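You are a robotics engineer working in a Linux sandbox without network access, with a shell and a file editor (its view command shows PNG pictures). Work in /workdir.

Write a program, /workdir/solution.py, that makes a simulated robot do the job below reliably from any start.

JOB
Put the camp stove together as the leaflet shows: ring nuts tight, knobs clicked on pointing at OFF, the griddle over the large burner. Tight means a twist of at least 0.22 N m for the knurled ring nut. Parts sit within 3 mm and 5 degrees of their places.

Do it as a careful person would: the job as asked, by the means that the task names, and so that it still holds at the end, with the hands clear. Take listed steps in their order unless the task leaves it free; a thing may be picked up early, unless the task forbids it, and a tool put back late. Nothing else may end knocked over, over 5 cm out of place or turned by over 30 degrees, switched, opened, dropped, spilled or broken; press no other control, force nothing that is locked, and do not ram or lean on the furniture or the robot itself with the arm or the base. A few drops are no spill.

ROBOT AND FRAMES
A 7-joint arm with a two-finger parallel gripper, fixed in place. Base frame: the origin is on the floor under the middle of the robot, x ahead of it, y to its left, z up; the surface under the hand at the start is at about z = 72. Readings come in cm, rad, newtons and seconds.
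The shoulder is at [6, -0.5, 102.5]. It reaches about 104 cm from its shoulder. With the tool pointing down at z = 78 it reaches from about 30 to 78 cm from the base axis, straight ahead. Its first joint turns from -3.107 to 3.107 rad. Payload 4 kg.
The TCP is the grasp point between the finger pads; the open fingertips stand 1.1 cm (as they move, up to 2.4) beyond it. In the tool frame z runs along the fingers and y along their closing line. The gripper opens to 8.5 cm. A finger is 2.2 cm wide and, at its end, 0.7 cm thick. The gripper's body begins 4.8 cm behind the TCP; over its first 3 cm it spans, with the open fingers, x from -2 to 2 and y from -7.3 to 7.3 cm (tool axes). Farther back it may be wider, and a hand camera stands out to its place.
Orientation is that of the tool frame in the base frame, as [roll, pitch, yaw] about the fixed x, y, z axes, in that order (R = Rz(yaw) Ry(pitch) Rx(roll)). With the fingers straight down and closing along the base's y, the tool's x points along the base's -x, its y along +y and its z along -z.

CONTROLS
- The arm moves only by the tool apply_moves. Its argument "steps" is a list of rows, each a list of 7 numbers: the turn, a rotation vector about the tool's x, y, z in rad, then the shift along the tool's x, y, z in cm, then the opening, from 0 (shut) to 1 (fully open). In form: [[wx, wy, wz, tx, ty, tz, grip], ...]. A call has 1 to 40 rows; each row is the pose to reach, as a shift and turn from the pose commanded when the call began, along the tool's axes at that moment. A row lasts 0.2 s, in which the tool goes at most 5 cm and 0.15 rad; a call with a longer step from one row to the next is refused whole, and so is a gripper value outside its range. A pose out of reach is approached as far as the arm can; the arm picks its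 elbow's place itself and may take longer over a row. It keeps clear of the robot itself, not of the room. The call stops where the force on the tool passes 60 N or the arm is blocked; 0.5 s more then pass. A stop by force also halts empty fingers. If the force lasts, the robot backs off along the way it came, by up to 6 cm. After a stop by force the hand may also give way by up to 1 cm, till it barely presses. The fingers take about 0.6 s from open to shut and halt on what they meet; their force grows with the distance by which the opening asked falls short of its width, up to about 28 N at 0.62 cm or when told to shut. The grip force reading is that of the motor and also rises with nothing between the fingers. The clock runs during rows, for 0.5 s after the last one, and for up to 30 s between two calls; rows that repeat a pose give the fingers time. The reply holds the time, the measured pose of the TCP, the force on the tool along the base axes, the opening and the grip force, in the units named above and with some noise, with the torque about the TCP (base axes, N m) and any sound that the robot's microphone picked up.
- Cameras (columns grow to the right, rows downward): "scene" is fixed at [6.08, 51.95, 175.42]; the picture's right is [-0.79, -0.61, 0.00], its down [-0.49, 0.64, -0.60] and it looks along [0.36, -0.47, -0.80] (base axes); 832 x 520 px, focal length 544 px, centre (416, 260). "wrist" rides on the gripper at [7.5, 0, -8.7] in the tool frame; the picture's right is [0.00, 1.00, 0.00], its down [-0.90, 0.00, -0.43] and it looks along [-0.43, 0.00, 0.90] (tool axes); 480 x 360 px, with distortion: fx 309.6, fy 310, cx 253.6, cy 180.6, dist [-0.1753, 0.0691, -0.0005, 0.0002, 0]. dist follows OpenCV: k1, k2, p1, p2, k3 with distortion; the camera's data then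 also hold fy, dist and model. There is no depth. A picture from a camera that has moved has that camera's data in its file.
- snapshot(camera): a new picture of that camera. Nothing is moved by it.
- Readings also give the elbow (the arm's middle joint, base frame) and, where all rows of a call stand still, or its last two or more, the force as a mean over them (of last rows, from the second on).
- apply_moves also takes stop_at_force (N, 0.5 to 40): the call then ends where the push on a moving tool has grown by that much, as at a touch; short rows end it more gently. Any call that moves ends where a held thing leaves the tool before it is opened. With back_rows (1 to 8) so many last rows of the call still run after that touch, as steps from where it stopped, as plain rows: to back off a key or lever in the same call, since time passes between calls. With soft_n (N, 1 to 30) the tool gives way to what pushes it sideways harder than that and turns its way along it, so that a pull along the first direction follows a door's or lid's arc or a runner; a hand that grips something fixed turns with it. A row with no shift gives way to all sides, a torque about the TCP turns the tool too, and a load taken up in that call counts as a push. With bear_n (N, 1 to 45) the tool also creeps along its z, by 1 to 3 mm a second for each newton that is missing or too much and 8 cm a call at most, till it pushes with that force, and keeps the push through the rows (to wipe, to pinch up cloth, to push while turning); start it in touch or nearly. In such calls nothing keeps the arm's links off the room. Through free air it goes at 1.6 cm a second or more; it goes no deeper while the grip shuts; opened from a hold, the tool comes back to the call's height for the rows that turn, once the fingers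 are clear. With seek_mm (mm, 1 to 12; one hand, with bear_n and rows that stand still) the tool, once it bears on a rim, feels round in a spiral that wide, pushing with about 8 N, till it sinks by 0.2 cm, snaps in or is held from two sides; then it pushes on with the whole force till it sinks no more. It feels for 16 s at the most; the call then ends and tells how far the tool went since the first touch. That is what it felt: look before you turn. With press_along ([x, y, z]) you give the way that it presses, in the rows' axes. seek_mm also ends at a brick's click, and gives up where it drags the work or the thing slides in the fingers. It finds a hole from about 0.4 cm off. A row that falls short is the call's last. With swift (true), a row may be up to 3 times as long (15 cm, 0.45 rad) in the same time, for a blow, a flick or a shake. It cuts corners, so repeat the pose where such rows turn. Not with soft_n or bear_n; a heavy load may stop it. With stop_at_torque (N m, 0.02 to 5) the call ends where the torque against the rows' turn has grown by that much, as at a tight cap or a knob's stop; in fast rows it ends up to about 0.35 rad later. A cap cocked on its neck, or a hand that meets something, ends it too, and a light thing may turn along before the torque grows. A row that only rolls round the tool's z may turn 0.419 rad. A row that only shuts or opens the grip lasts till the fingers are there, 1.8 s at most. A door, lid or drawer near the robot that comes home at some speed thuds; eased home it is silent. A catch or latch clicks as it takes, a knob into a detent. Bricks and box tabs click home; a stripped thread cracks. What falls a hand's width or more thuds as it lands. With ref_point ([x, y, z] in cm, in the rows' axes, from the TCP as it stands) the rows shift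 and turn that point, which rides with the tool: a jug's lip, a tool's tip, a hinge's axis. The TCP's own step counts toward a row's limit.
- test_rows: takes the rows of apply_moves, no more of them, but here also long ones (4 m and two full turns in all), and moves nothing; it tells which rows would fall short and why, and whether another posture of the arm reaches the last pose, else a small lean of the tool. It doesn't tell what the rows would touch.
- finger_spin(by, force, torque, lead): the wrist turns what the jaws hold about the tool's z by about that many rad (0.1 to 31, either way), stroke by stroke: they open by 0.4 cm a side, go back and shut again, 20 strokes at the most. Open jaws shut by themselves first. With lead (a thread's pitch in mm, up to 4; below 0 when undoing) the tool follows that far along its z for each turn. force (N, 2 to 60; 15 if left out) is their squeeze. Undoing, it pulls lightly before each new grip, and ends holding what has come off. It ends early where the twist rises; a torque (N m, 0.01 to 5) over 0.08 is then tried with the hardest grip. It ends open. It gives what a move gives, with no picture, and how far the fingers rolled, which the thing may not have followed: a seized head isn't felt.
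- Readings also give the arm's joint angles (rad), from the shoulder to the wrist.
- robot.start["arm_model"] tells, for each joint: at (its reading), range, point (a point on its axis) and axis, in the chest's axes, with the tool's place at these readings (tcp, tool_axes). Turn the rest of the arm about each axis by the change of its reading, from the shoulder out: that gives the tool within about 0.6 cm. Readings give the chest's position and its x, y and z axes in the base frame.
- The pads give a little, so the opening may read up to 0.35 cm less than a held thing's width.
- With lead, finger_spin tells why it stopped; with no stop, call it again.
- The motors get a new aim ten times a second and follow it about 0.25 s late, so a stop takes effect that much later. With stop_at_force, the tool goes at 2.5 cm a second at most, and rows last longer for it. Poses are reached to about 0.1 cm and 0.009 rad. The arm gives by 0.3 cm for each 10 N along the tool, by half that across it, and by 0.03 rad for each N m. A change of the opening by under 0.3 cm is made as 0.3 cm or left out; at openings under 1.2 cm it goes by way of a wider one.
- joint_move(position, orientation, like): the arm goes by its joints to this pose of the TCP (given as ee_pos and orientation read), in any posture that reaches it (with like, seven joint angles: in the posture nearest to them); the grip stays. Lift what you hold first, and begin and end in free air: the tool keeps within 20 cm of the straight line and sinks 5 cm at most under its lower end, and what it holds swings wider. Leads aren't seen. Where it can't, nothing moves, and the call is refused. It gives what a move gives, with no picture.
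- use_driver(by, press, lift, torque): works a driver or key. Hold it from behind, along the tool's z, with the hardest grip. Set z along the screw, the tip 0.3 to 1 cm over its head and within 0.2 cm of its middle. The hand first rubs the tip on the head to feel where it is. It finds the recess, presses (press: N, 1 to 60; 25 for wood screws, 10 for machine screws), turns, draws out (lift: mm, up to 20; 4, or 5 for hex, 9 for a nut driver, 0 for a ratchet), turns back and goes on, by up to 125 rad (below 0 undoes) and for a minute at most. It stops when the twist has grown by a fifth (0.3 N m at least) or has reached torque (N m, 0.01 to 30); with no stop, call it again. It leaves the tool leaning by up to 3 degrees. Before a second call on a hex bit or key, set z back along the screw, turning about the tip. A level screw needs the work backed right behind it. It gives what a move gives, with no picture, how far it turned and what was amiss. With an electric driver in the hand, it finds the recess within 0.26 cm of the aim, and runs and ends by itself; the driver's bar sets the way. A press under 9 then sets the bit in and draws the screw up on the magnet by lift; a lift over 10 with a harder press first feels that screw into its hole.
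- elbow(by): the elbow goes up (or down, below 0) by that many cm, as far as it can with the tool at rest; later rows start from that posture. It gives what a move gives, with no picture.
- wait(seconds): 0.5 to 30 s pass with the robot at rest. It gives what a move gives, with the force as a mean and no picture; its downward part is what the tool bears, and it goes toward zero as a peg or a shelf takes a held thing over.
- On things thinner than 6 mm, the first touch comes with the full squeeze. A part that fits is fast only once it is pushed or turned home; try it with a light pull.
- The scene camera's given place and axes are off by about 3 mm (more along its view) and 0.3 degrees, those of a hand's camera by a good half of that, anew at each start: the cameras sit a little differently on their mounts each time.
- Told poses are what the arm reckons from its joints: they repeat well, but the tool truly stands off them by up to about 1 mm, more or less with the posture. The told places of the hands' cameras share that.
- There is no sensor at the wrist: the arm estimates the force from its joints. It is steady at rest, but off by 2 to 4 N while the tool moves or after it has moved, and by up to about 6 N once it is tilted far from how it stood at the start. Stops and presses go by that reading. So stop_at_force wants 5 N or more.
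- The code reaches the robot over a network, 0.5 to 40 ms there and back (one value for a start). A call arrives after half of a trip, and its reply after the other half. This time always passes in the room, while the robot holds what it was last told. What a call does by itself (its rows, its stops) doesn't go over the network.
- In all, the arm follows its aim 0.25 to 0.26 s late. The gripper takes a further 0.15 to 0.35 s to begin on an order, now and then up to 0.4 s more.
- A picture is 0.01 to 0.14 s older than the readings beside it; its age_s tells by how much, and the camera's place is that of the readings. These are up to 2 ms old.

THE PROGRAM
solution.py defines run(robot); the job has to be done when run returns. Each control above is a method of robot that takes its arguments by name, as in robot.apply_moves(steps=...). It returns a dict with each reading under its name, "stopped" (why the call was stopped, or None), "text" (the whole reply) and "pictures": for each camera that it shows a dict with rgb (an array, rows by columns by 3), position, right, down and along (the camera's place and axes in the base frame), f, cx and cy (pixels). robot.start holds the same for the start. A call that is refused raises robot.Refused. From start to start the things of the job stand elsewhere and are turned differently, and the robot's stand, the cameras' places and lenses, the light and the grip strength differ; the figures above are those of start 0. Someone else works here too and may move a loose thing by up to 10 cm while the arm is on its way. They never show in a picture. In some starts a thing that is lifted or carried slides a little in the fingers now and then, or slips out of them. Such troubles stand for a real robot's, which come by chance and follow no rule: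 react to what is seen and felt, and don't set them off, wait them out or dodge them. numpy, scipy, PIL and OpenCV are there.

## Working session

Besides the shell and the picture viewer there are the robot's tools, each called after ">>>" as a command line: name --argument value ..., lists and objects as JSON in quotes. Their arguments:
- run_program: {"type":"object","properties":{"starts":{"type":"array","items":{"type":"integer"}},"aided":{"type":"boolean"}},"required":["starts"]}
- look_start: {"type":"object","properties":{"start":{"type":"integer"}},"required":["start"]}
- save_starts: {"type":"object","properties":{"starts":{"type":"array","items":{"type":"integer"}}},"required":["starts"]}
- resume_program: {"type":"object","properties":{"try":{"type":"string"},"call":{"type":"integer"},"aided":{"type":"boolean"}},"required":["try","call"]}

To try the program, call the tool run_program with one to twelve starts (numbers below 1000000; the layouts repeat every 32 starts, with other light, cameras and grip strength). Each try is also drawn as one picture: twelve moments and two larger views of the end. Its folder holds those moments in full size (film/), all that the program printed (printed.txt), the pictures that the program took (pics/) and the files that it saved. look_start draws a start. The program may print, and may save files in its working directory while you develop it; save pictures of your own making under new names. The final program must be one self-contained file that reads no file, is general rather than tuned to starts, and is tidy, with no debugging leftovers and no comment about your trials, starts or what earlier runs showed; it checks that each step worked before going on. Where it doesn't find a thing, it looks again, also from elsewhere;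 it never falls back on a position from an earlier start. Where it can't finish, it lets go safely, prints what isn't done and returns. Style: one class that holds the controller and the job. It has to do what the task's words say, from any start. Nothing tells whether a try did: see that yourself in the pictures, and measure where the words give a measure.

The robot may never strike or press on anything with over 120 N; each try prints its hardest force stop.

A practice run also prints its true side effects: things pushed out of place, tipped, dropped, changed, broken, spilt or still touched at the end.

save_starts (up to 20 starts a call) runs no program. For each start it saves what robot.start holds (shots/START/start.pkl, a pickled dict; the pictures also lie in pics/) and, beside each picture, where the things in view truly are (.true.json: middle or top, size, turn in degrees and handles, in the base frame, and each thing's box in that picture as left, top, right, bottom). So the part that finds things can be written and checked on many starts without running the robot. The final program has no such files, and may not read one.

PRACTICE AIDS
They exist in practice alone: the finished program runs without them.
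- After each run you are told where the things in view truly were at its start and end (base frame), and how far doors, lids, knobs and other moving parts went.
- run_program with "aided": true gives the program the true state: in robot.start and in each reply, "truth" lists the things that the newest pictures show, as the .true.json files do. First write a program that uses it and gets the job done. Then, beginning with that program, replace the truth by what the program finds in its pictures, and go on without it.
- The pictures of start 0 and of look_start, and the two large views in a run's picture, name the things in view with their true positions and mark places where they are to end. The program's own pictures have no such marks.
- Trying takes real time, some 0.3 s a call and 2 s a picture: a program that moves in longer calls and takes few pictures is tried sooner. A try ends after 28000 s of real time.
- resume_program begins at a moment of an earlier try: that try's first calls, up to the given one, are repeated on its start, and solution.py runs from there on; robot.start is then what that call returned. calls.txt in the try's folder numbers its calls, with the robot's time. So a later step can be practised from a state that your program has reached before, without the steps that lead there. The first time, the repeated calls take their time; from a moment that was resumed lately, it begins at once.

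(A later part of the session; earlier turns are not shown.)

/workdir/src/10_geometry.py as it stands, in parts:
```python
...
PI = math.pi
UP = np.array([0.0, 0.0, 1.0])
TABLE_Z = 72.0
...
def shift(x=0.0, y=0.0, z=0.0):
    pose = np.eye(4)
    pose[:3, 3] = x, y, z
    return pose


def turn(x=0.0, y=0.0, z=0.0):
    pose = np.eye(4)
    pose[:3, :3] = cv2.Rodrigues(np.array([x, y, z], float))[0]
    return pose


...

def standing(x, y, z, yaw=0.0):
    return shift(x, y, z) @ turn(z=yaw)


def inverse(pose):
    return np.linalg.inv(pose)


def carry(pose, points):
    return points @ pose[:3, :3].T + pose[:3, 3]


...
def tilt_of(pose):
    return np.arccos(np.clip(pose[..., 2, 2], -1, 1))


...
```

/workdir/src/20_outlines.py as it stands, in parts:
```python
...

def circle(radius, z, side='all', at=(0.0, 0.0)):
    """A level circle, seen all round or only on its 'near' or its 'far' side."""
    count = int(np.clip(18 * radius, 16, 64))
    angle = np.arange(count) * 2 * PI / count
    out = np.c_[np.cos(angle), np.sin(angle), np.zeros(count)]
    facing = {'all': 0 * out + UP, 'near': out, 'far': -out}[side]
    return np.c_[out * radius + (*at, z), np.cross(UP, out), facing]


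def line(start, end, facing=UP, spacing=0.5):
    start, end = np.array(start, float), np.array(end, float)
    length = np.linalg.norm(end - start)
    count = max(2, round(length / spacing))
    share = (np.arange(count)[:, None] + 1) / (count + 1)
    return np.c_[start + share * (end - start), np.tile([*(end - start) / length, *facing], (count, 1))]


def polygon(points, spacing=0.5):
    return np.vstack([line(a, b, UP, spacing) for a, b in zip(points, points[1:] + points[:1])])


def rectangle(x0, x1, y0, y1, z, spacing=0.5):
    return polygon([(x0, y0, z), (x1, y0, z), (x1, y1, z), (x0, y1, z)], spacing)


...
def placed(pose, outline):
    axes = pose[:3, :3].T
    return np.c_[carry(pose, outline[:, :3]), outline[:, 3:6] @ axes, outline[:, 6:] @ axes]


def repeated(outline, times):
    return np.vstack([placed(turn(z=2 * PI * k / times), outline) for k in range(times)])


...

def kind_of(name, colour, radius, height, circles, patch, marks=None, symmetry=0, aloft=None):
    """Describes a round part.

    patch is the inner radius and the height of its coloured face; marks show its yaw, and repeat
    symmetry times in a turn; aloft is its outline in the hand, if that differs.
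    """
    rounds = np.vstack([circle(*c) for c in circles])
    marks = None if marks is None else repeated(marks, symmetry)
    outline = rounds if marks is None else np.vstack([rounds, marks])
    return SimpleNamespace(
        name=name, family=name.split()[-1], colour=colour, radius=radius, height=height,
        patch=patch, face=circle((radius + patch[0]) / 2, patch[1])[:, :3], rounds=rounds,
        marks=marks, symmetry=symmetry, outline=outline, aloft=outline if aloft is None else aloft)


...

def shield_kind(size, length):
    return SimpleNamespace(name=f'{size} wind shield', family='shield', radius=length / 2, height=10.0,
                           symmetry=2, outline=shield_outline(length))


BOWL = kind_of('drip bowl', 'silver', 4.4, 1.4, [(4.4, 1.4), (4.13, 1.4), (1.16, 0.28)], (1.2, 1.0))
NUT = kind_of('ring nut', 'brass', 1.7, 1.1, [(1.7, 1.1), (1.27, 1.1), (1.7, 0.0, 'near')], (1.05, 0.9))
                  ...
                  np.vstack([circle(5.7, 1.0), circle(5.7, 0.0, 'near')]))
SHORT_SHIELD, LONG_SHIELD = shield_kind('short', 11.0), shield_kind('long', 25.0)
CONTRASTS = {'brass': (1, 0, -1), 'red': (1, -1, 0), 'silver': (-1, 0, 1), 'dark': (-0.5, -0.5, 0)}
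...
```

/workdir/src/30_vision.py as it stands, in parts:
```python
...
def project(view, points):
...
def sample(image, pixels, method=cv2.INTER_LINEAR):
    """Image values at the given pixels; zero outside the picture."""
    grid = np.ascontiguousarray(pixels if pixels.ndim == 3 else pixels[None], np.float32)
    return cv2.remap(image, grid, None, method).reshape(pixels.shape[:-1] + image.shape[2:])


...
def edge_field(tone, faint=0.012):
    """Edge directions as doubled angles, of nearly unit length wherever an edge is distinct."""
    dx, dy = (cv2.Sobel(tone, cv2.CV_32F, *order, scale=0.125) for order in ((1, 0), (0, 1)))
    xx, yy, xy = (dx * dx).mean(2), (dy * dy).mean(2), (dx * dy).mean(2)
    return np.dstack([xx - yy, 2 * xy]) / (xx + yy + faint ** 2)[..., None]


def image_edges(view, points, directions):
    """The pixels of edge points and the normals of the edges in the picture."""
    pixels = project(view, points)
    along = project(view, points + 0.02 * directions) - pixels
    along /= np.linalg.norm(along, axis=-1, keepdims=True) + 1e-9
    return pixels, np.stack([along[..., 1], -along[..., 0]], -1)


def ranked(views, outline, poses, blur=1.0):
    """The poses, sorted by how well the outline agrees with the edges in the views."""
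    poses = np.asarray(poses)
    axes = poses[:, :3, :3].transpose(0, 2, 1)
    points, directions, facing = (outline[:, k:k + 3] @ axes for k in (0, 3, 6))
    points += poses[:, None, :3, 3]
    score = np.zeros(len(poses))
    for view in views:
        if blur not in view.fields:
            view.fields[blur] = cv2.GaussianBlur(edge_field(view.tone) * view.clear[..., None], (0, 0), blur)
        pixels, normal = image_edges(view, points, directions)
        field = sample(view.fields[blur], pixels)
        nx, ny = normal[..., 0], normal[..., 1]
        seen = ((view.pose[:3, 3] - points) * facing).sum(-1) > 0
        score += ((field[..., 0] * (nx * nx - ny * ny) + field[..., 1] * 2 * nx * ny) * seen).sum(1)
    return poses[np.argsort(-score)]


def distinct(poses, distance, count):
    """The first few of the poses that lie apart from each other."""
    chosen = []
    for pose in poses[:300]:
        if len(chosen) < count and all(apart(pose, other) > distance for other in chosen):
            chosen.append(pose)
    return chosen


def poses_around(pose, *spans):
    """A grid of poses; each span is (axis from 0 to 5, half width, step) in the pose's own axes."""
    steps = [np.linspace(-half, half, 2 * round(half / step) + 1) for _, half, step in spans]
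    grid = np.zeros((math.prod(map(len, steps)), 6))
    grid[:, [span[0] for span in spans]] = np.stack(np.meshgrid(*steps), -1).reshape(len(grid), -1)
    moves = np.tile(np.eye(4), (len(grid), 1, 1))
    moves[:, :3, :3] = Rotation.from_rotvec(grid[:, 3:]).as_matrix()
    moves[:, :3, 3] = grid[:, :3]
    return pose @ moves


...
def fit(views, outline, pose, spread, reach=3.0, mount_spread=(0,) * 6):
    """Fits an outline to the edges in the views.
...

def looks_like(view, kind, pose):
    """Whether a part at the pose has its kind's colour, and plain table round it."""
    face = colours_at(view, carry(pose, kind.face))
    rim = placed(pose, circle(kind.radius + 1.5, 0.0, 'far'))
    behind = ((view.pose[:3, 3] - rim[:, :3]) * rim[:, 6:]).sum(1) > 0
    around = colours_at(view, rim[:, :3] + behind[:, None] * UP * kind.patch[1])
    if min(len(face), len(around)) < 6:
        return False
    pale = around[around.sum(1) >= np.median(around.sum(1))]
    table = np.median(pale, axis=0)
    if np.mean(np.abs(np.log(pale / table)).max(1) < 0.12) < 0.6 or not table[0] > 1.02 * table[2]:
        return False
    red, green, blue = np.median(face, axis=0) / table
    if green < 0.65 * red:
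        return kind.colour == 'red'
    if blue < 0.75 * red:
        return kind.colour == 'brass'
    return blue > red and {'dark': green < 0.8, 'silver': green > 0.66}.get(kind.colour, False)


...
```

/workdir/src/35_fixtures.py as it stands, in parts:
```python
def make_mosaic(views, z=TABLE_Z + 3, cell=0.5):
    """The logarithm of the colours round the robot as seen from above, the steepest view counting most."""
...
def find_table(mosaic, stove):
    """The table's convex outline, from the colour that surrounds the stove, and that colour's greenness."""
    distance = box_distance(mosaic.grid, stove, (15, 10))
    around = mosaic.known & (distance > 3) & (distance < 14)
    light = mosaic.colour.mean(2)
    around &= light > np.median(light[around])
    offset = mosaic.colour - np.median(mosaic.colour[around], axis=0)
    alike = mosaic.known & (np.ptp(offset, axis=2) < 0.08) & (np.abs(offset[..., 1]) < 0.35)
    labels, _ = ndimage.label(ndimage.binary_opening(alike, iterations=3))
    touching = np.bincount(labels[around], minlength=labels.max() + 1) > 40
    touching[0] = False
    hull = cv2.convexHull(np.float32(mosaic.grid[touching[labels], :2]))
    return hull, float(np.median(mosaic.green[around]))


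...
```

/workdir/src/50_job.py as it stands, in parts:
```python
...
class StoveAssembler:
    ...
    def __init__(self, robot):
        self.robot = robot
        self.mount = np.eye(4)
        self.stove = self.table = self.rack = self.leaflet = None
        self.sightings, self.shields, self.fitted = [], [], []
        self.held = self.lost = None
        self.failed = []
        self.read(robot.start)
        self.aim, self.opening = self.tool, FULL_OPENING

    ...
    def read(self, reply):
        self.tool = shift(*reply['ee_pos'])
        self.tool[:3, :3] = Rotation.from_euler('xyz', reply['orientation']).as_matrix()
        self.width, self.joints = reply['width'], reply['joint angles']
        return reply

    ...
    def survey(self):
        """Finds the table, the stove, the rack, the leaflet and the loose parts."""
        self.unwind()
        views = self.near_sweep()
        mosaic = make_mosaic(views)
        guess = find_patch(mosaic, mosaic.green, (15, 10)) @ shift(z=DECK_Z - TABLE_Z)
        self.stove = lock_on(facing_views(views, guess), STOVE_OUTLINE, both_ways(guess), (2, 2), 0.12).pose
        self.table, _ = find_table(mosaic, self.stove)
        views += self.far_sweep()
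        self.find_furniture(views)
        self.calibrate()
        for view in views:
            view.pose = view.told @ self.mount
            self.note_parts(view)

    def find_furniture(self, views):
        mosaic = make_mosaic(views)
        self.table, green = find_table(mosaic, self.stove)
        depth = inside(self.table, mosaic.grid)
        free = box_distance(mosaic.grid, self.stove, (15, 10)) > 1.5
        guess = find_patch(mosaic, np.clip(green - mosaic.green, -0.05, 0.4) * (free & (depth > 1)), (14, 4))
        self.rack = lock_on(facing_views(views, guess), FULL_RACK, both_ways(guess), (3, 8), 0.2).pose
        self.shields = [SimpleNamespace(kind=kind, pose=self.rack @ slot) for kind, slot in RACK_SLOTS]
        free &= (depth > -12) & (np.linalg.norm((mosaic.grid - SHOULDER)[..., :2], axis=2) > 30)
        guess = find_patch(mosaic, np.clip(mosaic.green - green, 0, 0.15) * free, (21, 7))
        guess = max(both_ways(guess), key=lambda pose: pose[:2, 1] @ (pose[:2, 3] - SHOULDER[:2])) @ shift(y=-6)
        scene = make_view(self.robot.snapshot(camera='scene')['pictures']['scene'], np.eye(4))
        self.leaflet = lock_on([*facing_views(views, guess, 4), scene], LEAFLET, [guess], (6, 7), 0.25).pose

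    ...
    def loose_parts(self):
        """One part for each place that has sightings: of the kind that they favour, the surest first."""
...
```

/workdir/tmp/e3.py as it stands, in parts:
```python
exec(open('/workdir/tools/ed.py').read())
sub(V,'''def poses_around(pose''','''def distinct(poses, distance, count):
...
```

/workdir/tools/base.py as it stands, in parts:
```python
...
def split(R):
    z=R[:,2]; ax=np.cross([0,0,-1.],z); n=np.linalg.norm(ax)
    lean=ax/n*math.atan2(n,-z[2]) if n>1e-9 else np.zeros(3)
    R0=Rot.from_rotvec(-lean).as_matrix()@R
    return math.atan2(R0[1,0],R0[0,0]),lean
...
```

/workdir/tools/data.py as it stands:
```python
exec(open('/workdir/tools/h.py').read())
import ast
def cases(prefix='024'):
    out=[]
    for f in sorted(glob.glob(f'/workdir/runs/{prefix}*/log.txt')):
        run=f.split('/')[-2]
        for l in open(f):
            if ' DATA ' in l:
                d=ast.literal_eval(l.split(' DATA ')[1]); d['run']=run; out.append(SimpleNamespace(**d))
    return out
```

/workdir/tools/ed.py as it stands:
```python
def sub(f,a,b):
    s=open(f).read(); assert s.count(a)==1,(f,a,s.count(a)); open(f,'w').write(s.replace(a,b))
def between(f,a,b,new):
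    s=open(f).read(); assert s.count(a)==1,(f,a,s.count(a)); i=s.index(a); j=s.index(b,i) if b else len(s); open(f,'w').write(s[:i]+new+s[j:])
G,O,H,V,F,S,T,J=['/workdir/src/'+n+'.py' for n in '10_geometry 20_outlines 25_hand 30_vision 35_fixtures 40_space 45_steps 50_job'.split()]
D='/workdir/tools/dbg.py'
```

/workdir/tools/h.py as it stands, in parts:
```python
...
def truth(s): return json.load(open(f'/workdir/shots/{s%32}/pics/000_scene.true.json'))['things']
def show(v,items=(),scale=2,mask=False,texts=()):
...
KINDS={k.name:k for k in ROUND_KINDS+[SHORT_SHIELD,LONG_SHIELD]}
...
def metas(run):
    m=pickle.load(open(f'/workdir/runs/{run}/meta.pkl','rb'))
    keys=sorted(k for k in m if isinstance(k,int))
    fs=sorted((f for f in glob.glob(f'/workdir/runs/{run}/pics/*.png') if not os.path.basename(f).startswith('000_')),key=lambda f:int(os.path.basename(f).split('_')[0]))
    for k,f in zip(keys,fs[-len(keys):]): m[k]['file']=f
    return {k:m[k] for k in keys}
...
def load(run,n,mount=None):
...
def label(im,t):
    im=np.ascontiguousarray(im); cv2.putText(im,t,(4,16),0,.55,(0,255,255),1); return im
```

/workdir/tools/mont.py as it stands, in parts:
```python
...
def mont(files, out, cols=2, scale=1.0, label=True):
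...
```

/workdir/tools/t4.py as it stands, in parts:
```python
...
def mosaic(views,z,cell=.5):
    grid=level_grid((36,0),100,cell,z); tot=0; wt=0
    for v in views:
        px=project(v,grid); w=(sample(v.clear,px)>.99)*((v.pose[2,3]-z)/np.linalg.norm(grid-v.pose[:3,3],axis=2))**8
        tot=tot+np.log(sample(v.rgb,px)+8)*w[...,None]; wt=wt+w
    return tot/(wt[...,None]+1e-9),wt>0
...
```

```bash
cd /workdir; cp -r src tmp/src_023; cat > tmp/e.py <<'E'
exec(open('/workdir/tools/ed.py').read())
between(O,"def circle(","def line(",'''ABOVE, NEAR, FAR = (0, 1), (1, 0), (-1, 0)


def circle(radius, z, facing=ABOVE, at=(0.0, 0.0)):
    """A level circle; facing is the outward and the upward share of the direction from which it is seen."""
    count = int(np.clip(18 * radius, 16, 64))
    angle = np.arange(count) * 2 * PI / count
    out = np.c_[np.cos(angle), np.sin(angle), np.zeros(count)]
    return np.c_[out * radius + (*at, z), np.cross(UP, out), facing[0] * out + facing[1] * UP]


def turned_outline(profile):
    """The edges of a turned body, seen from any side; its profile runs outward, up and back in."""
    return np.vstack([circle(radius, z, (z1 - z0, r0 - r1)) for (r0, z0), (r1, z1) in zip(profile, profile[1:])
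                      for radius, z in ((r0, z0), (r1, z1)) if radius > 0])


''')
between(O,"def kind_of(","def shield_kind",'''def kind_of(name, colour, patch, profile, circles, marks=None, symmetry=0, height=None):
    """Describes a round part.

    patch is the inner radius and the height of its coloured face, and circles are the edges that
    show best while it stands upright; marks show its yaw, and repeat symmetry times in a turn.
    """
    radius, top = np.max(profile, axis=0)
    rounds = np.vstack([circle(*c) for c in circles])
    marks = None if marks is None else repeated(marks, symmetry)
    return SimpleNamespace(
        name=name, family=name.split()[-1], colour=colour, radius=radius, height=height or top, patch=patch,
        face=circle((radius + patch[0]) / 2, patch[1])[:, :3], body=turned_outline(profile), rounds=rounds,
        marks=marks, symmetry=symmetry, outline=rounds if marks is None else np.vstack([rounds, marks]))


def cup_kind(size, r):
    return kind_of(f'{size} burner cup', 'silver', (0.0, 2.3),
                   [(0.96, 0), (1.42, 0), (r, 1.6), (r, 2.5), (r - 0.25, 2.5)],
                   [(r, 2.5), (r - 0.25, 2.5), (r - 0.43, 1.7, FAR)])


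def ring_kind(size, r):
    return kind_of(f'{size} flame ring', 'brass', (r - 0.7, 1.3),
                   [(r - 0.85, 0), (r - 0.55, 0), (r, 0.58), (r, 1.5), (r - 0.66, 1.5)],
                   [(r, 1.5), (r - 0.66, 1.5), (r, 0.6, NEAR)])


def top_kind(size, r):
    return kind_of(f'{size} burner top', 'dark', (0.0, 0.9),
                   [(0, 0), (r - 1.07, 0), (r, 0.55), (r, 1.17), (0, 1.3)], [(r, 1.17, FAR), (r, 0.5, NEAR)])


''')
between(O,"BOWL = kind_of","SHORT_SHIELD, LONG",'''BOWL = kind_of('drip bowl', 'silver', (1.2, 1.0), [(2.2, 0), (4.4, 1.4), (4.13, 1.4), (1.16, 0.28)],
               [(4.4, 1.4), (4.13, 1.4), (1.16, 0.28)])
NUT = kind_of('ring nut', 'brass', (1.05, 0.9), [(1.27, 0), (1.7, 0), (1.7, 1.1), (1.27, 1.1)],
              [(1.7, 1.1), (1.27, 1.1), (1.7, 0.0, NEAR)])
CUPS = cup_kind('large', 2.6), cup_kind('small', 1.9)
RINGS = ring_kind('large', 2.6), ring_kind('small', 1.9)
TOPS = top_kind('large', 2.7), top_kind('small', 2.0)
SUPPORT = kind_of('pan support', 'dark', (4.4, 0.8), [(5.2, 0), (5.2, 1.55), (4.47, 1.55), (4.47, 0)],
                  [(5.2, 1.55, FAR), (4.47, 1.55, NEAR), (5.2, 0.0, NEAR), (4.47, 0.0, FAR)],
                  rectangle(3.1, 5.15, -0.225, 0.225, 6.6, 0.25), 4, 6.6)
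KNOB = kind_of('knob', 'red', (0.4, 1.1), [(0.35, 0), (1.6, 0), (1.39, 2.04), (0, 2.04)],
               [(1.39, 2.04, FAR), (1.6, 0.0, NEAR)],
               polygon([(1.2, 0, 2.17), (-0.12, 0.4, 2.17), (-0.12, -0.4, 2.17)], 0.15), 1, 2.17)
GRIDDLE = kind_of('griddle', 'dark', (0.0, 0.5), [(5.7, 0), (5.7, 1.0), (0, 1.0)], [(5.7, 1.0)],
                  rectangle(4.98, 5.38, -1.1, 1.1, 3.6, 0.2), 2, 3.6)
''')
sub(V,"circle(kind.radius + 1.5, 0.0, 'far')","circle(kind.radius + 1.5, 0.0, FAR)")
between(V,"def ranked(","def distinct",'''def agreement(views, outline, poses, blur):
    """For each pose, how well the outline agrees with the edges in the views."""
    axes = poses[:, :3, :3].transpose(0, 2, 1)
    points, directions, facing = (outline[:, k:k + 3] @ axes for k in (0, 3, 6))
    points += poses[:, None, :3, 3]
    score = np.zeros(len(poses))
    for view in views:
        if blur not in view.fields:
            view.fields[blur] = cv2.GaussianBlur(edge_field(view.tone) * view.clear[..., None], (0, 0), blur)
        pixels, normal = image_edges(view, points, directions)
        field = sample(view.fields[blur], pixels)
        nx, ny = normal[..., 0], normal[..., 1]
        seen = ((view.pose[:3, 3] - points) * facing).sum(-1) > 0
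        score += ((field[..., 0] * (nx * nx - ny * ny) + field[..., 1] * 2 * nx * ny) * seen).sum(1)
    return score


def ranked(views, outline, poses, blur=1.0):
    """The poses, sorted by how well the outline agrees with the edges in the views."""
    poses = np.asarray(poses)
    return poses[np.argsort(-agreement(views, outline, poses, blur))]


''')
sub(V,'''    moves = np.tile(np.eye(4), (len(grid), 1, 1))
    moves[:, :3, :3] = Rotation.from_rotvec(grid[:, 3:]).as_matrix()
    moves[:, :3, 3] = grid[:, :3]
    return pose @ moves
''','''    return pose @ nudges(grid)
''')
sub(G,'''def standing(''','''def nudges(steps):
    poses = np.tile(np.eye(4), (len(steps), 1, 1))
    poses[:, :3, :3], poses[:, :3, 3] = Rotation.from_rotvec(steps[:, 3:]).as_matrix(), steps[:, :3]
    return poses


def standing(''')
sub(V,'''    red, green, blue = np.median(face, axis=0) / table
    if green < 0.65 * red:
        return kind.colour == 'red'
    if blue < 0.75 * red:
        return kind.colour == 'brass'
    return blue > red and {'dark': green < 0.8, 'silver': green > 0.66}.get(kind.colour, False)
''','''    return bool(has_colour(np.median(face, axis=0) / table, kind.colour))
''')
sub(V,'''def looks_like(''','''def has_colour(ratio, colour):
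    """Whether colours, given relative to the table's, are of the one named."""
    red, green, blue = np.moveaxis(ratio, -1, 0)
    ruddy, grey = green < 0.65 * red, (blue > red) & (green >= 0.65 * red) & (green < 1.5 * red)
    return {'red': ruddy, 'brass': ~ruddy & (blue < 0.75 * red),
            'dark': grey & (green < 0.8), 'silver': grey & (green > 0.66)}[colour]


def looks_like(''')
sub(F,"    return hull, float(np.median(mosaic.green[around]))","    return hull, float(np.median(mosaic.green[around])), np.exp(np.median(mosaic.colour[around], axis=0)) - 8")
sub(J,"self.table, _ = find_table(mosaic, self.stove)","self.table = find_table(mosaic, self.stove)[0]")
sub(J,"self.table, green = find_table(mosaic, self.stove)","self.table, green, self.table_colour = find_table(mosaic, self.stove)")
sub(J,"self.stove = self.table = self.rack","self.stove = self.table = self.table_colour = self.rack")
E
python3 tmp/e.py
cat > src/32_strays.py <<'E'
def colour_share(views, masks, points, poses):
    """For each pose, the share of the visible points that lies on the masks; 0 if few are visible."""
    points = points @ poses[:, :3, :3].transpose(0, 2, 1) + poses[:, None, :3, 3]
    totals = sum(sample(np.dstack([mask, view.clear]), project(view, points)).mean(1)
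                 for view, mask in zip(views, masks))
    return totals[:, 0] / np.maximum(totals[:, 1], 1.7)


def hunt(views, kind, place, table_colour, others, guesses=()):
    """Finds a fallen part near a place, in any posture and at any height, by a narrowing random search.

    others are the parts that are known to be there as well; guesses are poses worth trying.
    """
    rng = np.random.default_rng(0)
    small, middle = kind.radius < 3, shift(z=min(kind.height, 2 * kind.patch[1]) / 2)
    body, face = placed(inverse(middle), kind.body), carry(inverse(middle), kind.face[::len(kind.face) // 8])
    masks = [has_colour((view.rgb + 1) / table_colour, kind.colour) * view.clear for view in views]
    taken = [carry(other.pose, UP * min(other.kind.height / 2, other.kind.patch[1])) for other in others
             if other.kind.family != 'shield' and other.kind.colour == kind.colour]

    def scored(poses, blur):
        wide = [cv2.dilate(mask, np.ones((2 * blur - 1,) * 2)) * view.clear for view, mask in zip(views, masks)]
        share = colour_share(views, wide, face, poses) * (small or tilt_of(poses) < 0.7)
        for point in taken:
            share *= np.linalg.norm(poses[:, :3, 3] - point, axis=1) > 0.9
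        return share * (poses[:, 2, 3] > TABLE_Z)

    pool = []
    for _ in range(12):
        places = rng.normal(place[:2], 7.0 if small else 3.5, (25000, 2))
        turns = rng.normal(0, 1.3 if small else 0.25, (25000, 3)) * (1, 1, 0)
        poses = nudges(np.c_[places, TABLE_Z + 0.3 + 13 * rng.random(25000) ** 2, turns])
        pool.append(poses[scored(poses, 5) > 0.6])
    poses = np.concatenate(pool)[:25000]
    for blur, spread in ((4, 0.45), (3, 0.3), (2, 0.2), (2, 0.12), (1, 0.0)):
        if not len(poses):
            return None
        score = agreement(views, body[::len(body) // 50], poses, blur) * scored(poses, blur) ** 2
        poses = poses[np.argsort(-score)[:np.sum(score > 0)]]
        cells = np.c_[poses[:, :3, 3] // 1.5, poses[:, :3, 2] // 0.7]
        poses = poses[np.sort(np.unique(cells, axis=0, return_index=True)[1])[:300]]
        if spread:
            steps = rng.normal(0, spread, (len(poses) * 40, 6)) * (1, 1, 1, *[1.2 / kind.radius] * 2, 0)
            poses = np.concatenate([poses, np.repeat(poses, 40, axis=0) @ nudges(steps)])
    starts = [*poses[:8], *(pose @ middle for pose in guesses)]
    starts += [pose @ turn(x=PI) @ shift(z=z) for pose in poses[:3 * small] for z in (-0.35, 0.0, 0.35)]
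    fits = [fit(views, body, pose, (0.4, 0.4, 0.4, 0.15, 0.15, 0)) for pose in starts]
    for found in fits:
        found.score = found.match * scored(found.pose[None], 2)[0]
        found.pose = found.pose @ inverse(middle)
    return max(fits, key=lambda found: found.score, default=None)


E
cat > tools/t15.py <<'E'
exec(open('/workdir/tools/data.py').read())
from multiprocessing import Pool
C=cases()
C+=[SimpleNamespace(run='023_start145',kind='knob',mode='nat',place=[49.6,26.3,80],views=[288,290,292,294],truth=None),SimpleNamespace(run='023_start145',kind='knob',mode='nat',place=[17.8,48.5,80],views=[307,309,311,313],truth=None)]
@functools.lru_cache(None)
def tcol(run):
    M=metas(run); ks=[k for k in M if M[k]['state'] is None][:8]; j=load(run,[k for k in M if M[k]['state']][-1]).job
    return find_table(make_mosaic([load(run,k) for k in ks]),j.stove)[2]
def one(i):
    c=C[i]; k=KINDS[c.kind]; V=[load(c.run,n) for n in c.views[:4]]; j=V[0].job; t0=time.process_time()
    f=hunt(V,k,np.array(c.place),tcol(c.run),j.loose_parts()+j.fitted)
    if f is None: return i,f'{i} {c.kind} NONE',None,False
    mid=carry(f.pose,UP*k.height/2); tilt=math.degrees(tilt_of(f.pose)); ok=None; s=''
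    if c.truth:
        d=mid-c.truth[0]; dt=abs(tilt-c.truth[1])
        if k is NUT: dt=min(dt,abs(180-tilt-c.truth[1]))
        ok=np.linalg.norm(d)<.45 and dt<8; s=f'd{np.linalg.norm(d):.2f} true {c.truth[1]}'
    ims=[]
    for v in V[:4]:
        p=np.array(c.truth[0]) if c.truth else mid
        u=np.clip(project(v,p).round().astype(int),0,(479,359)); h=int(28+10*k.radius)
        im=cv2.copyMakeBorder(show(v,[placed(f.pose,k.body[::2])],2),*[2*h]*4,0)[2*u[1]:2*u[1]+4*h,2*u[0]:2*u[0]+4*h]
        ims.append(cv2.resize(im,(200,200)))
    return i,f"{i} {c.kind[:5]}{c.kind.split()[-1]} sc{f.score:.2f} m{f.match:.2f} t{tilt:.0f} z{mid[2]:.1f} {s} {time.process_time()-t0:.0f}s",label(np.hstack(ims),f'{i}'),ok
ids=[int(a) for a in sys.argv[1:]] or range(len(C))
cv2.setNumThreads(1)
R=Pool(8).map(one,ids)
print('ok',sum(bool(r[3]) for r in R),'scores',sorted(float(r[1].split(' sc')[1][:4]) for r in R if r[3]))
for i,t,im,ok in R:
    if not ok: print(t,'BAD' if ok is not None else '')
ims=[r[2] for r in R if r[2] is not None and (not r[3] or sys.argv[1:])][:20]
mont(ims,'/workdir/tmp/a.png',2,1)
E
nproc; time python3 tools/t15.py
```

```text
2
ok 41 scores [0.44, 0.5, 0.59, 0.6, 0.6, 0.61, 0.61, 0.62, 0.62, 0.62, 0.64, 0.67, 0.67, 0.69, 0.71, 0.71, 0.72, 0.72, 0.73, 0.74, 0.74, 0.75, 0.76, 0.76, 0.79, 0.79, 0.8, 0.81, 0.81, 0.81, 0.81, 0.81, 0.81, 0.82, 0.82, 0.82, 0.82, 0.82, 0.84, 0.84, 0.86]
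1 smallcup sc0.46 m0.46 t67 z72.4 d7.14 true 75 6s BAD
6 knobknob sc0.73 m0.75 t4 z73.3  6s 
7 knobknob sc0.44 m0.45 t6 z72.1  5s 
17 knobknob sc0.68 m0.69 t4 z73.2  5s 
18 knobknob sc0.67 m0.68 t4 z78.1  6s 
24 smallcup sc0.50 m0.50 t8 z72.2 d12.06 true 75 7s BAD
28 knobknob sc0.85 m0.85 t178 z78.1  5s 
36 knobknob sc0.82 m0.82 t179 z73.0  5s 
37 knobknob sc0.81 m0.81 t179 z73.0  5s 
46 knobknob sc0.62 m0.63 t3 z75.8  5s 
51 knobknob sc0.67 m0.67 t5 z73.3  5s 
52 knobknob sc0.35 m0.35 t15 z73.4  5s 
real	2m38.904s
user	4m54.568s
sys	0m15.567s
```

View /workdir/tmp/a.png

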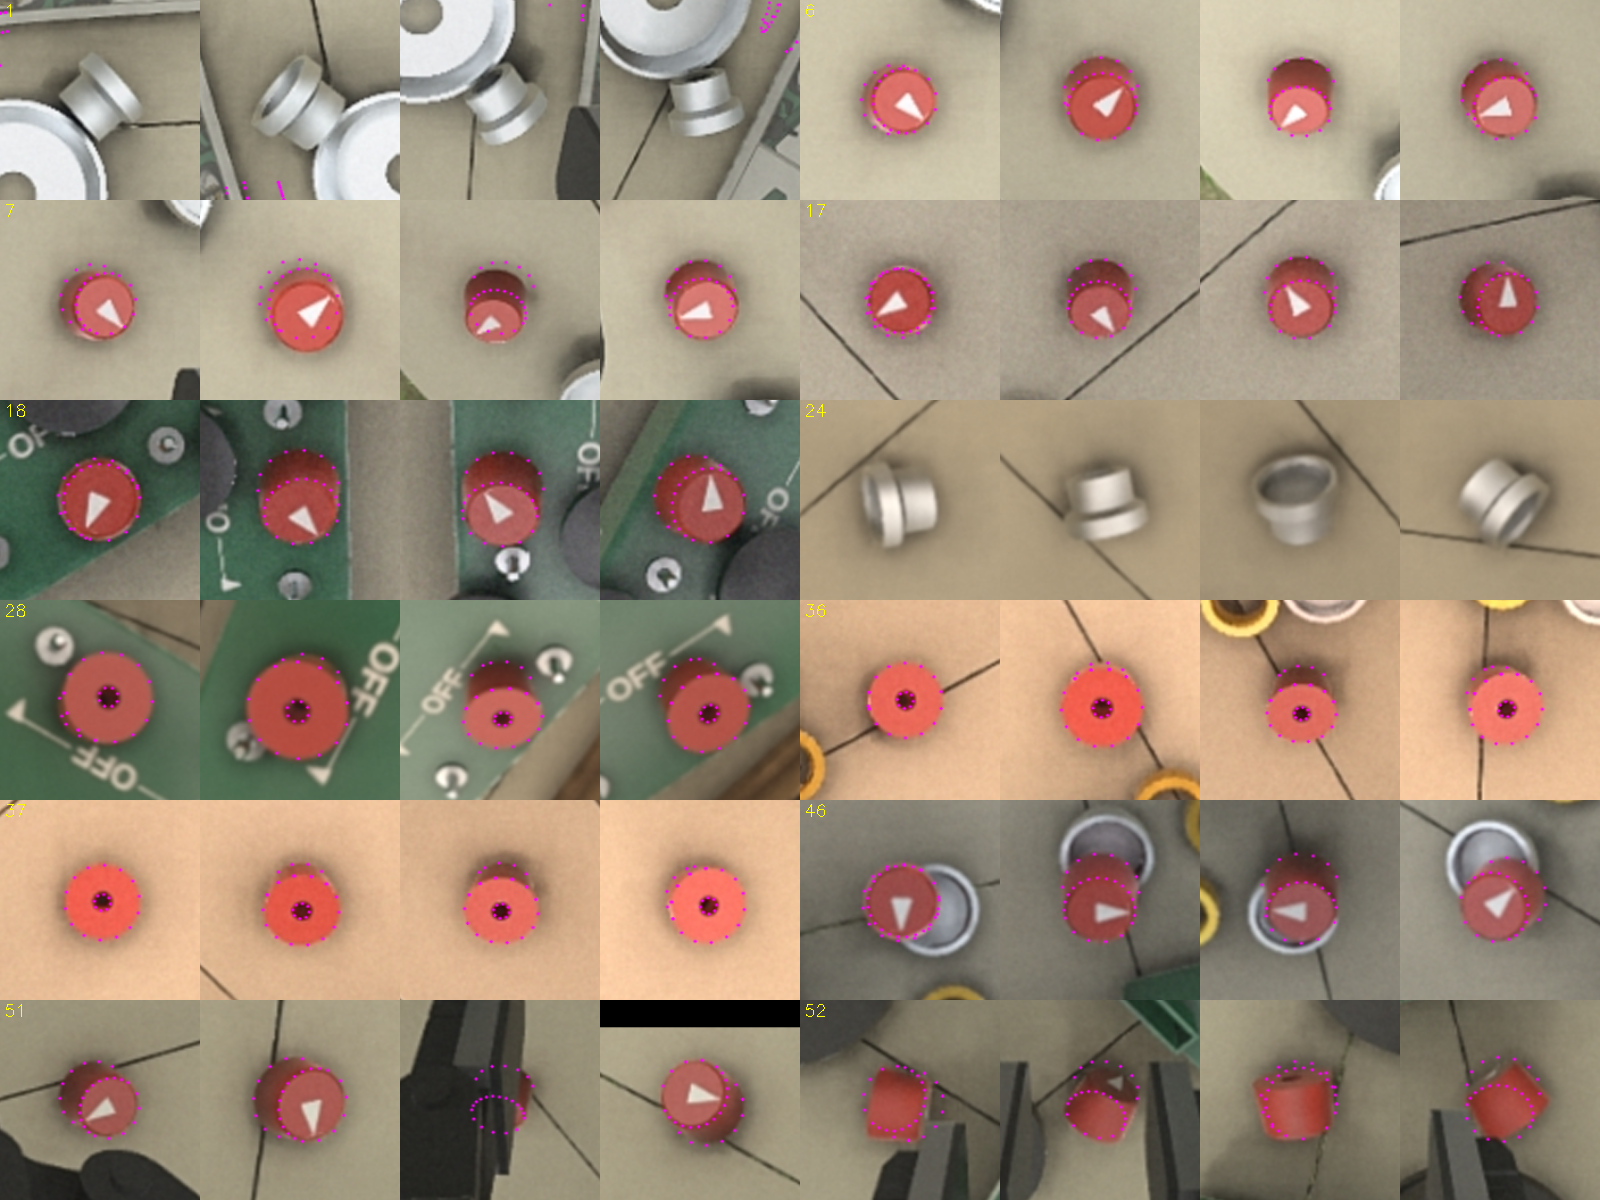

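```bash
cd /workdir; ls; wc -l src/*.py; cat src/10_geometry.py src/20_outlines.py
```

```text
pics
runs
shots
solution.py
src
start0
tmp
tools
   86 src/10_geometry.py
  143 src/20_outlines.py
   24 src/25_hand.py
  240 src/30_vision.py
   53 src/32_strays.py
   81 src/35_fixtures.py
  214 src/40_space.py
  122 src/45_steps.py
  673 src/50_job.py
 1636 total
"""Assembles the camp stove in the order of its leaflet.

Lengths are in cm and angles in rad. Poses are 4 x 4 matrices; a part's origin is the middle of its
underside. The stove's origin is the middle of its deck, x toward the small burner, y to the back.
"""
import contextlib
import itertools
import math
from types import SimpleNamespace

import cv2
import numpy as np
from scipy import ndimage
from scipy.spatial.transform import Rotation

PI = math.pi
UP = np.array([0.0, 0.0, 1.0])
TABLE_Z = 72.0


# ------------------------------------------------------------------ poses

def shift(x=0.0, y=0.0, z=0.0):
    pose = np.eye(4)
    pose[:3, 3] = x, y, z
    return pose


def turn(x=0.0, y=0.0, z=0.0):
    pose = np.eye(4)
    pose[:3, :3] = cv2.Rodrigues(np.array([x, y, z], float))[0]
    return pose


def nudge(step):
    return shift(*step[:3]) @ turn(*step[3:])


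def nudges(steps):
    poses = np.tile(np.eye(4), (len(steps), 1, 1))
    poses[:, :3, :3], poses[:, :3, 3] = Rotation.from_rotvec(steps[:, 3:]).as_matrix(), steps[:, :3]
    return poses


def standing(x, y, z, yaw=0.0):
    return shift(x, y, z) @ turn(z=yaw)


def inverse(pose):
    return np.linalg.inv(pose)


def carry(pose, points):
    return points @ pose[:3, :3].T + pose[:3, 3]


def wrap(angle, period=2 * PI):
    return (angle + period / 2) % period - period / 2


def yaw_of(pose):
    return math.atan2(pose[1, 0] - pose[0, 1], pose[0, 0] + pose[1, 1])


def tilt_of(pose):
    return np.arccos(np.clip(pose[..., 2, 2], -1, 1))


def rotvec_of(pose):
    return Rotation.from_matrix(pose[:3, :3]).as_rotvec()


def apart(a, b):
    """Distance of two poses as seen from above."""
    return float(np.hypot(*(a[:2, 3] - b[:2, 3])))


def alike(a, b, distance, angle):
    change = inverse(a) @ b
    return np.linalg.norm(change[:3, 3]) < distance and np.linalg.norm(rotvec_of(change)) < angle


def corners(x0, x1, y0, y1, z0, z1):
    return np.array([(x, y, z) for x in (x0, x1) for y in (y0, y1) for z in (z0, z1)], float)


# ------------------------------------------------------------------ outlines
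# An outline has one row for each edge point: its place, the edge's direction, and a direction
# that must face the camera for the point to be seen.

ABOVE, NEAR, FAR = (0, 1), (1, 0), (-1, 0)


def circle(radius, z, facing=ABOVE, at=(0.0, 0.0)):
    """A level circle; facing is the outward and the upward share of the direction from which it is seen."""
    count = int(np.clip(18 * radius, 16, 64))
    angle = np.arange(count) * 2 * PI / count
    out = np.c_[np.cos(angle), np.sin(angle), np.zeros(count)]
    return np.c_[out * radius + (*at, z), np.cross(UP, out), facing[0] * out + facing[1] * UP]


def turned_outline(profile):
    """The edges of a turned body, seen from any side; its profile runs outward, up and back in."""
    return np.vstack([circle(radius, z, (z1 - z0, r0 - r1)) for (r0, z0), (r1, z1) in zip(profile, profile[1:])
                      for radius, z in ((r0, z0), (r1, z1)) if radius > 0])


def line(start, end, facing=UP, spacing=0.5):
    start, end = np.array(start, float), np.array(end, float)
    length = np.linalg.norm(end - start)
    count = max(2, round(length / spacing))
    share = (np.arange(count)[:, None] + 1) / (count + 1)
    return np.c_[start + share * (end - start), np.tile([*(end - start) / length, *facing], (count, 1))]


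def polygon(points, spacing=0.5):
    return np.vstack([line(a, b, UP, spacing) for a, b in zip(points, points[1:] + points[:1])])


def rectangle(x0, x1, y0, y1, z, spacing=0.5):
    return polygon([(x0, y0, z), (x1, y0, z), (x1, y1, z), (x0, y1, z)], spacing)


def block_outline(half_x, half_y, bottom, top, spacing):
    """The silhouette of a block: top edges on the far sides, bottom edges on the near ones."""
    edges = []
    for out, reach, half in (((1, 0), half_x, half_y), ((-1, 0), half_x, half_y),
                             ((0, 1), half_y, half_x), ((0, -1), half_y, half_x)):
        out = np.array([*out, 0.0])
        along = np.cross(UP, out) * half
        for z, facing in ((top, -out), (bottom, out)):
            middle = out * reach + UP * z
            edges.append(line(middle - along, middle + along, facing, spacing))
    return np.vstack(edges)


def placed(pose, outline):
    axes = pose[:3, :3].T
    return np.c_[carry(pose, outline[:, :3]), outline[:, 3:6] @ axes, outline[:, 6:] @ axes]


def repeated(outline, times):
    return np.vstack([placed(turn(z=2 * PI * k / times), outline) for k in range(times)])


def shield_outline(length):
    half, corner = length / 2, 1.2
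    edges = [line((corner - half, y, 10), (half - corner, y, 10)) for y in (-0.11, 0.11)]
    for x in (-half, half):
        for side in (-1, 1):
            y = 0.11 * side
            edges.append(line((x, y, 2.5), (x, y, 10 - corner), (0, -side, 0)))
    return np.vstack(edges)


def kind_of(name, colour, patch, profile, circles, marks=None, symmetry=0, height=None):
    """Describes a round part.

    patch is the inner radius and the height of its coloured face, and circles are the edges that
    show best while it stands upright; marks show its yaw, and repeat symmetry times in a turn.
    """
    radius, top = np.max(profile, axis=0)
    rounds = np.vstack([circle(*c) for c in circles])
    marks = None if marks is None else repeated(marks, symmetry)
    return SimpleNamespace(
        name=name, family=name.split()[-1], colour=colour, radius=radius, height=height or top, patch=patch,
        face=circle((radius + patch[0]) / 2, patch[1])[:, :3], body=turned_outline(profile), rounds=rounds,
        marks=marks, symmetry=symmetry, outline=rounds if marks is None else np.vstack([rounds, marks]))


def cup_kind(size, r):
    return kind_of(f'{size} burner cup', 'silver', (0.0, 2.3),
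                   [(0.96, 0), (1.42, 0), (r, 1.6), (r, 2.5), (r - 0.25, 2.5)],
                   [(r, 2.5), (r - 0.25, 2.5), (r - 0.43, 1.7, FAR)])


def ring_kind(size, r):
    return kind_of(f'{size} flame ring', 'brass', (r - 0.7, 1.3),
                   [(r - 0.85, 0), (r - 0.55, 0), (r, 0.58), (r, 1.5), (r - 0.66, 1.5)],
                   [(r, 1.5), (r - 0.66, 1.5), (r, 0.6, NEAR)])


def top_kind(size, r):
    return kind_of(f'{size} burner top', 'dark', (0.0, 0.9),
                   [(0, 0), (r - 1.07, 0), (r, 0.55), (r, 1.17), (0, 1.3)], [(r, 1.17, FAR), (r, 0.5, NEAR)])


def shield_kind(size, length):
    return SimpleNamespace(name=f'{size} wind shield', family='shield', radius=length / 2, height=10.0,
                           symmetry=2, outline=shield_outline(length))


BOWL = kind_of('drip bowl', 'silver', (1.2, 1.0), [(2.2, 0), (4.4, 1.4), (4.13, 1.4), (1.16, 0.28)],
               [(4.4, 1.4), (4.13, 1.4), (1.16, 0.28)])
NUT = kind_of('ring nut', 'brass', (1.05, 0.9), [(1.27, 0), (1.7, 0), (1.7, 1.1), (1.27, 1.1)],
              [(1.7, 1.1), (1.27, 1.1), (1.7, 0.0, NEAR)])
CUPS = cup_kind('large', 2.6), cup_kind('small', 1.9)
RINGS = ring_kind('large', 2.6), ring_kind('small', 1.9)
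TOPS = top_kind('large', 2.7), top_kind('small', 2.0)
SUPPORT = kind_of('pan support', 'dark', (4.4, 0.8), [(5.2, 0), (5.2, 1.55), (4.47, 1.55), (4.47, 0)],
                  [(5.2, 1.55, FAR), (4.47, 1.55, NEAR), (5.2, 0.0, NEAR), (4.47, 0.0, FAR)],
                  rectangle(3.1, 5.15, -0.225, 0.225, 6.6, 0.25), 4, 6.6)
KNOB = kind_of('knob', 'red', (0.4, 1.1), [(0.35, 0), (1.6, 0), (1.39, 2.04), (0, 2.04)],
               [(1.39, 2.04, FAR), (1.6, 0.0, NEAR)],
               polygon([(1.2, 0, 2.17), (-0.12, 0.4, 2.17), (-0.12, -0.4, 2.17)], 0.15), 1, 2.17)
GRIDDLE = kind_of('griddle', 'dark', (0.0, 0.5), [(5.7, 0), (5.7, 1.0), (0, 1.0)], [(5.7, 1.0)],
                  rectangle(4.98, 5.38, -1.1, 1.1, 3.6, 0.2), 2, 3.6)
SHORT_SHIELD, LONG_SHIELD = shield_kind('short', 11.0), shield_kind('long', 25.0)
CONTRASTS = {'brass': (1, 0, -1), 'red': (1, -1, 0), 'silver': (-1, 0, 1), 'dark': (-0.5, -0.5, 0)}
ROUND_KINDS = [BOWL, NUT, *CUPS, *RINGS, *TOPS, SUPPORT, KNOB, GRIDDLE]

DECK_Z = TABLE_Z + 5.0
POSTS = (-7.2, 1.5), (7.2, 1.5)
SPINDLES = (-4.0, -7.7), (4.0, -7.7)
STOVE_BODY = block_outline(14.95, 9.95, -4.9, -0.1, 1.0)
STOVE_POSTS = np.vstack([circle(0.6, 2.9, at=at) for at in POSTS])
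STOVE_WASHERS = np.vstack([circle(0.7, 0.3, at=at) for at in SPINDLES])
STOVE_ARROWS = np.vstack([polygon([(x, -5.5, 0), (x + 0.35, -4.54, 0), (x - 0.35, -4.54, 0)], 0.2)
                          for x, _ in SPINDLES])

RACK_SLOTS = ((SHORT_SHIELD, shift(-7.35, -2.1, 1.0)), (SHORT_SHIELD, shift(7.35, -2.1, 1.0)),
              (LONG_SHIELD, shift(0.0, 2.1, 1.0)))
RACK_BLOCK = block_outline(14.1, 3.6, 0.0, 2.2, 1.0)
FULL_RACK = np.vstack([RACK_BLOCK, *(placed(slot, kind.outline) for kind, slot in RACK_SLOTS)])

LEAFLET_BOARD = shift(z=0.2) @ turn(x=math.radians(60.5))
LEAFLET = placed(LEAFLET_BOARD, rectangle(-20.8, 20.8, 0.0, 30.3, 0.0, 1.0))
```

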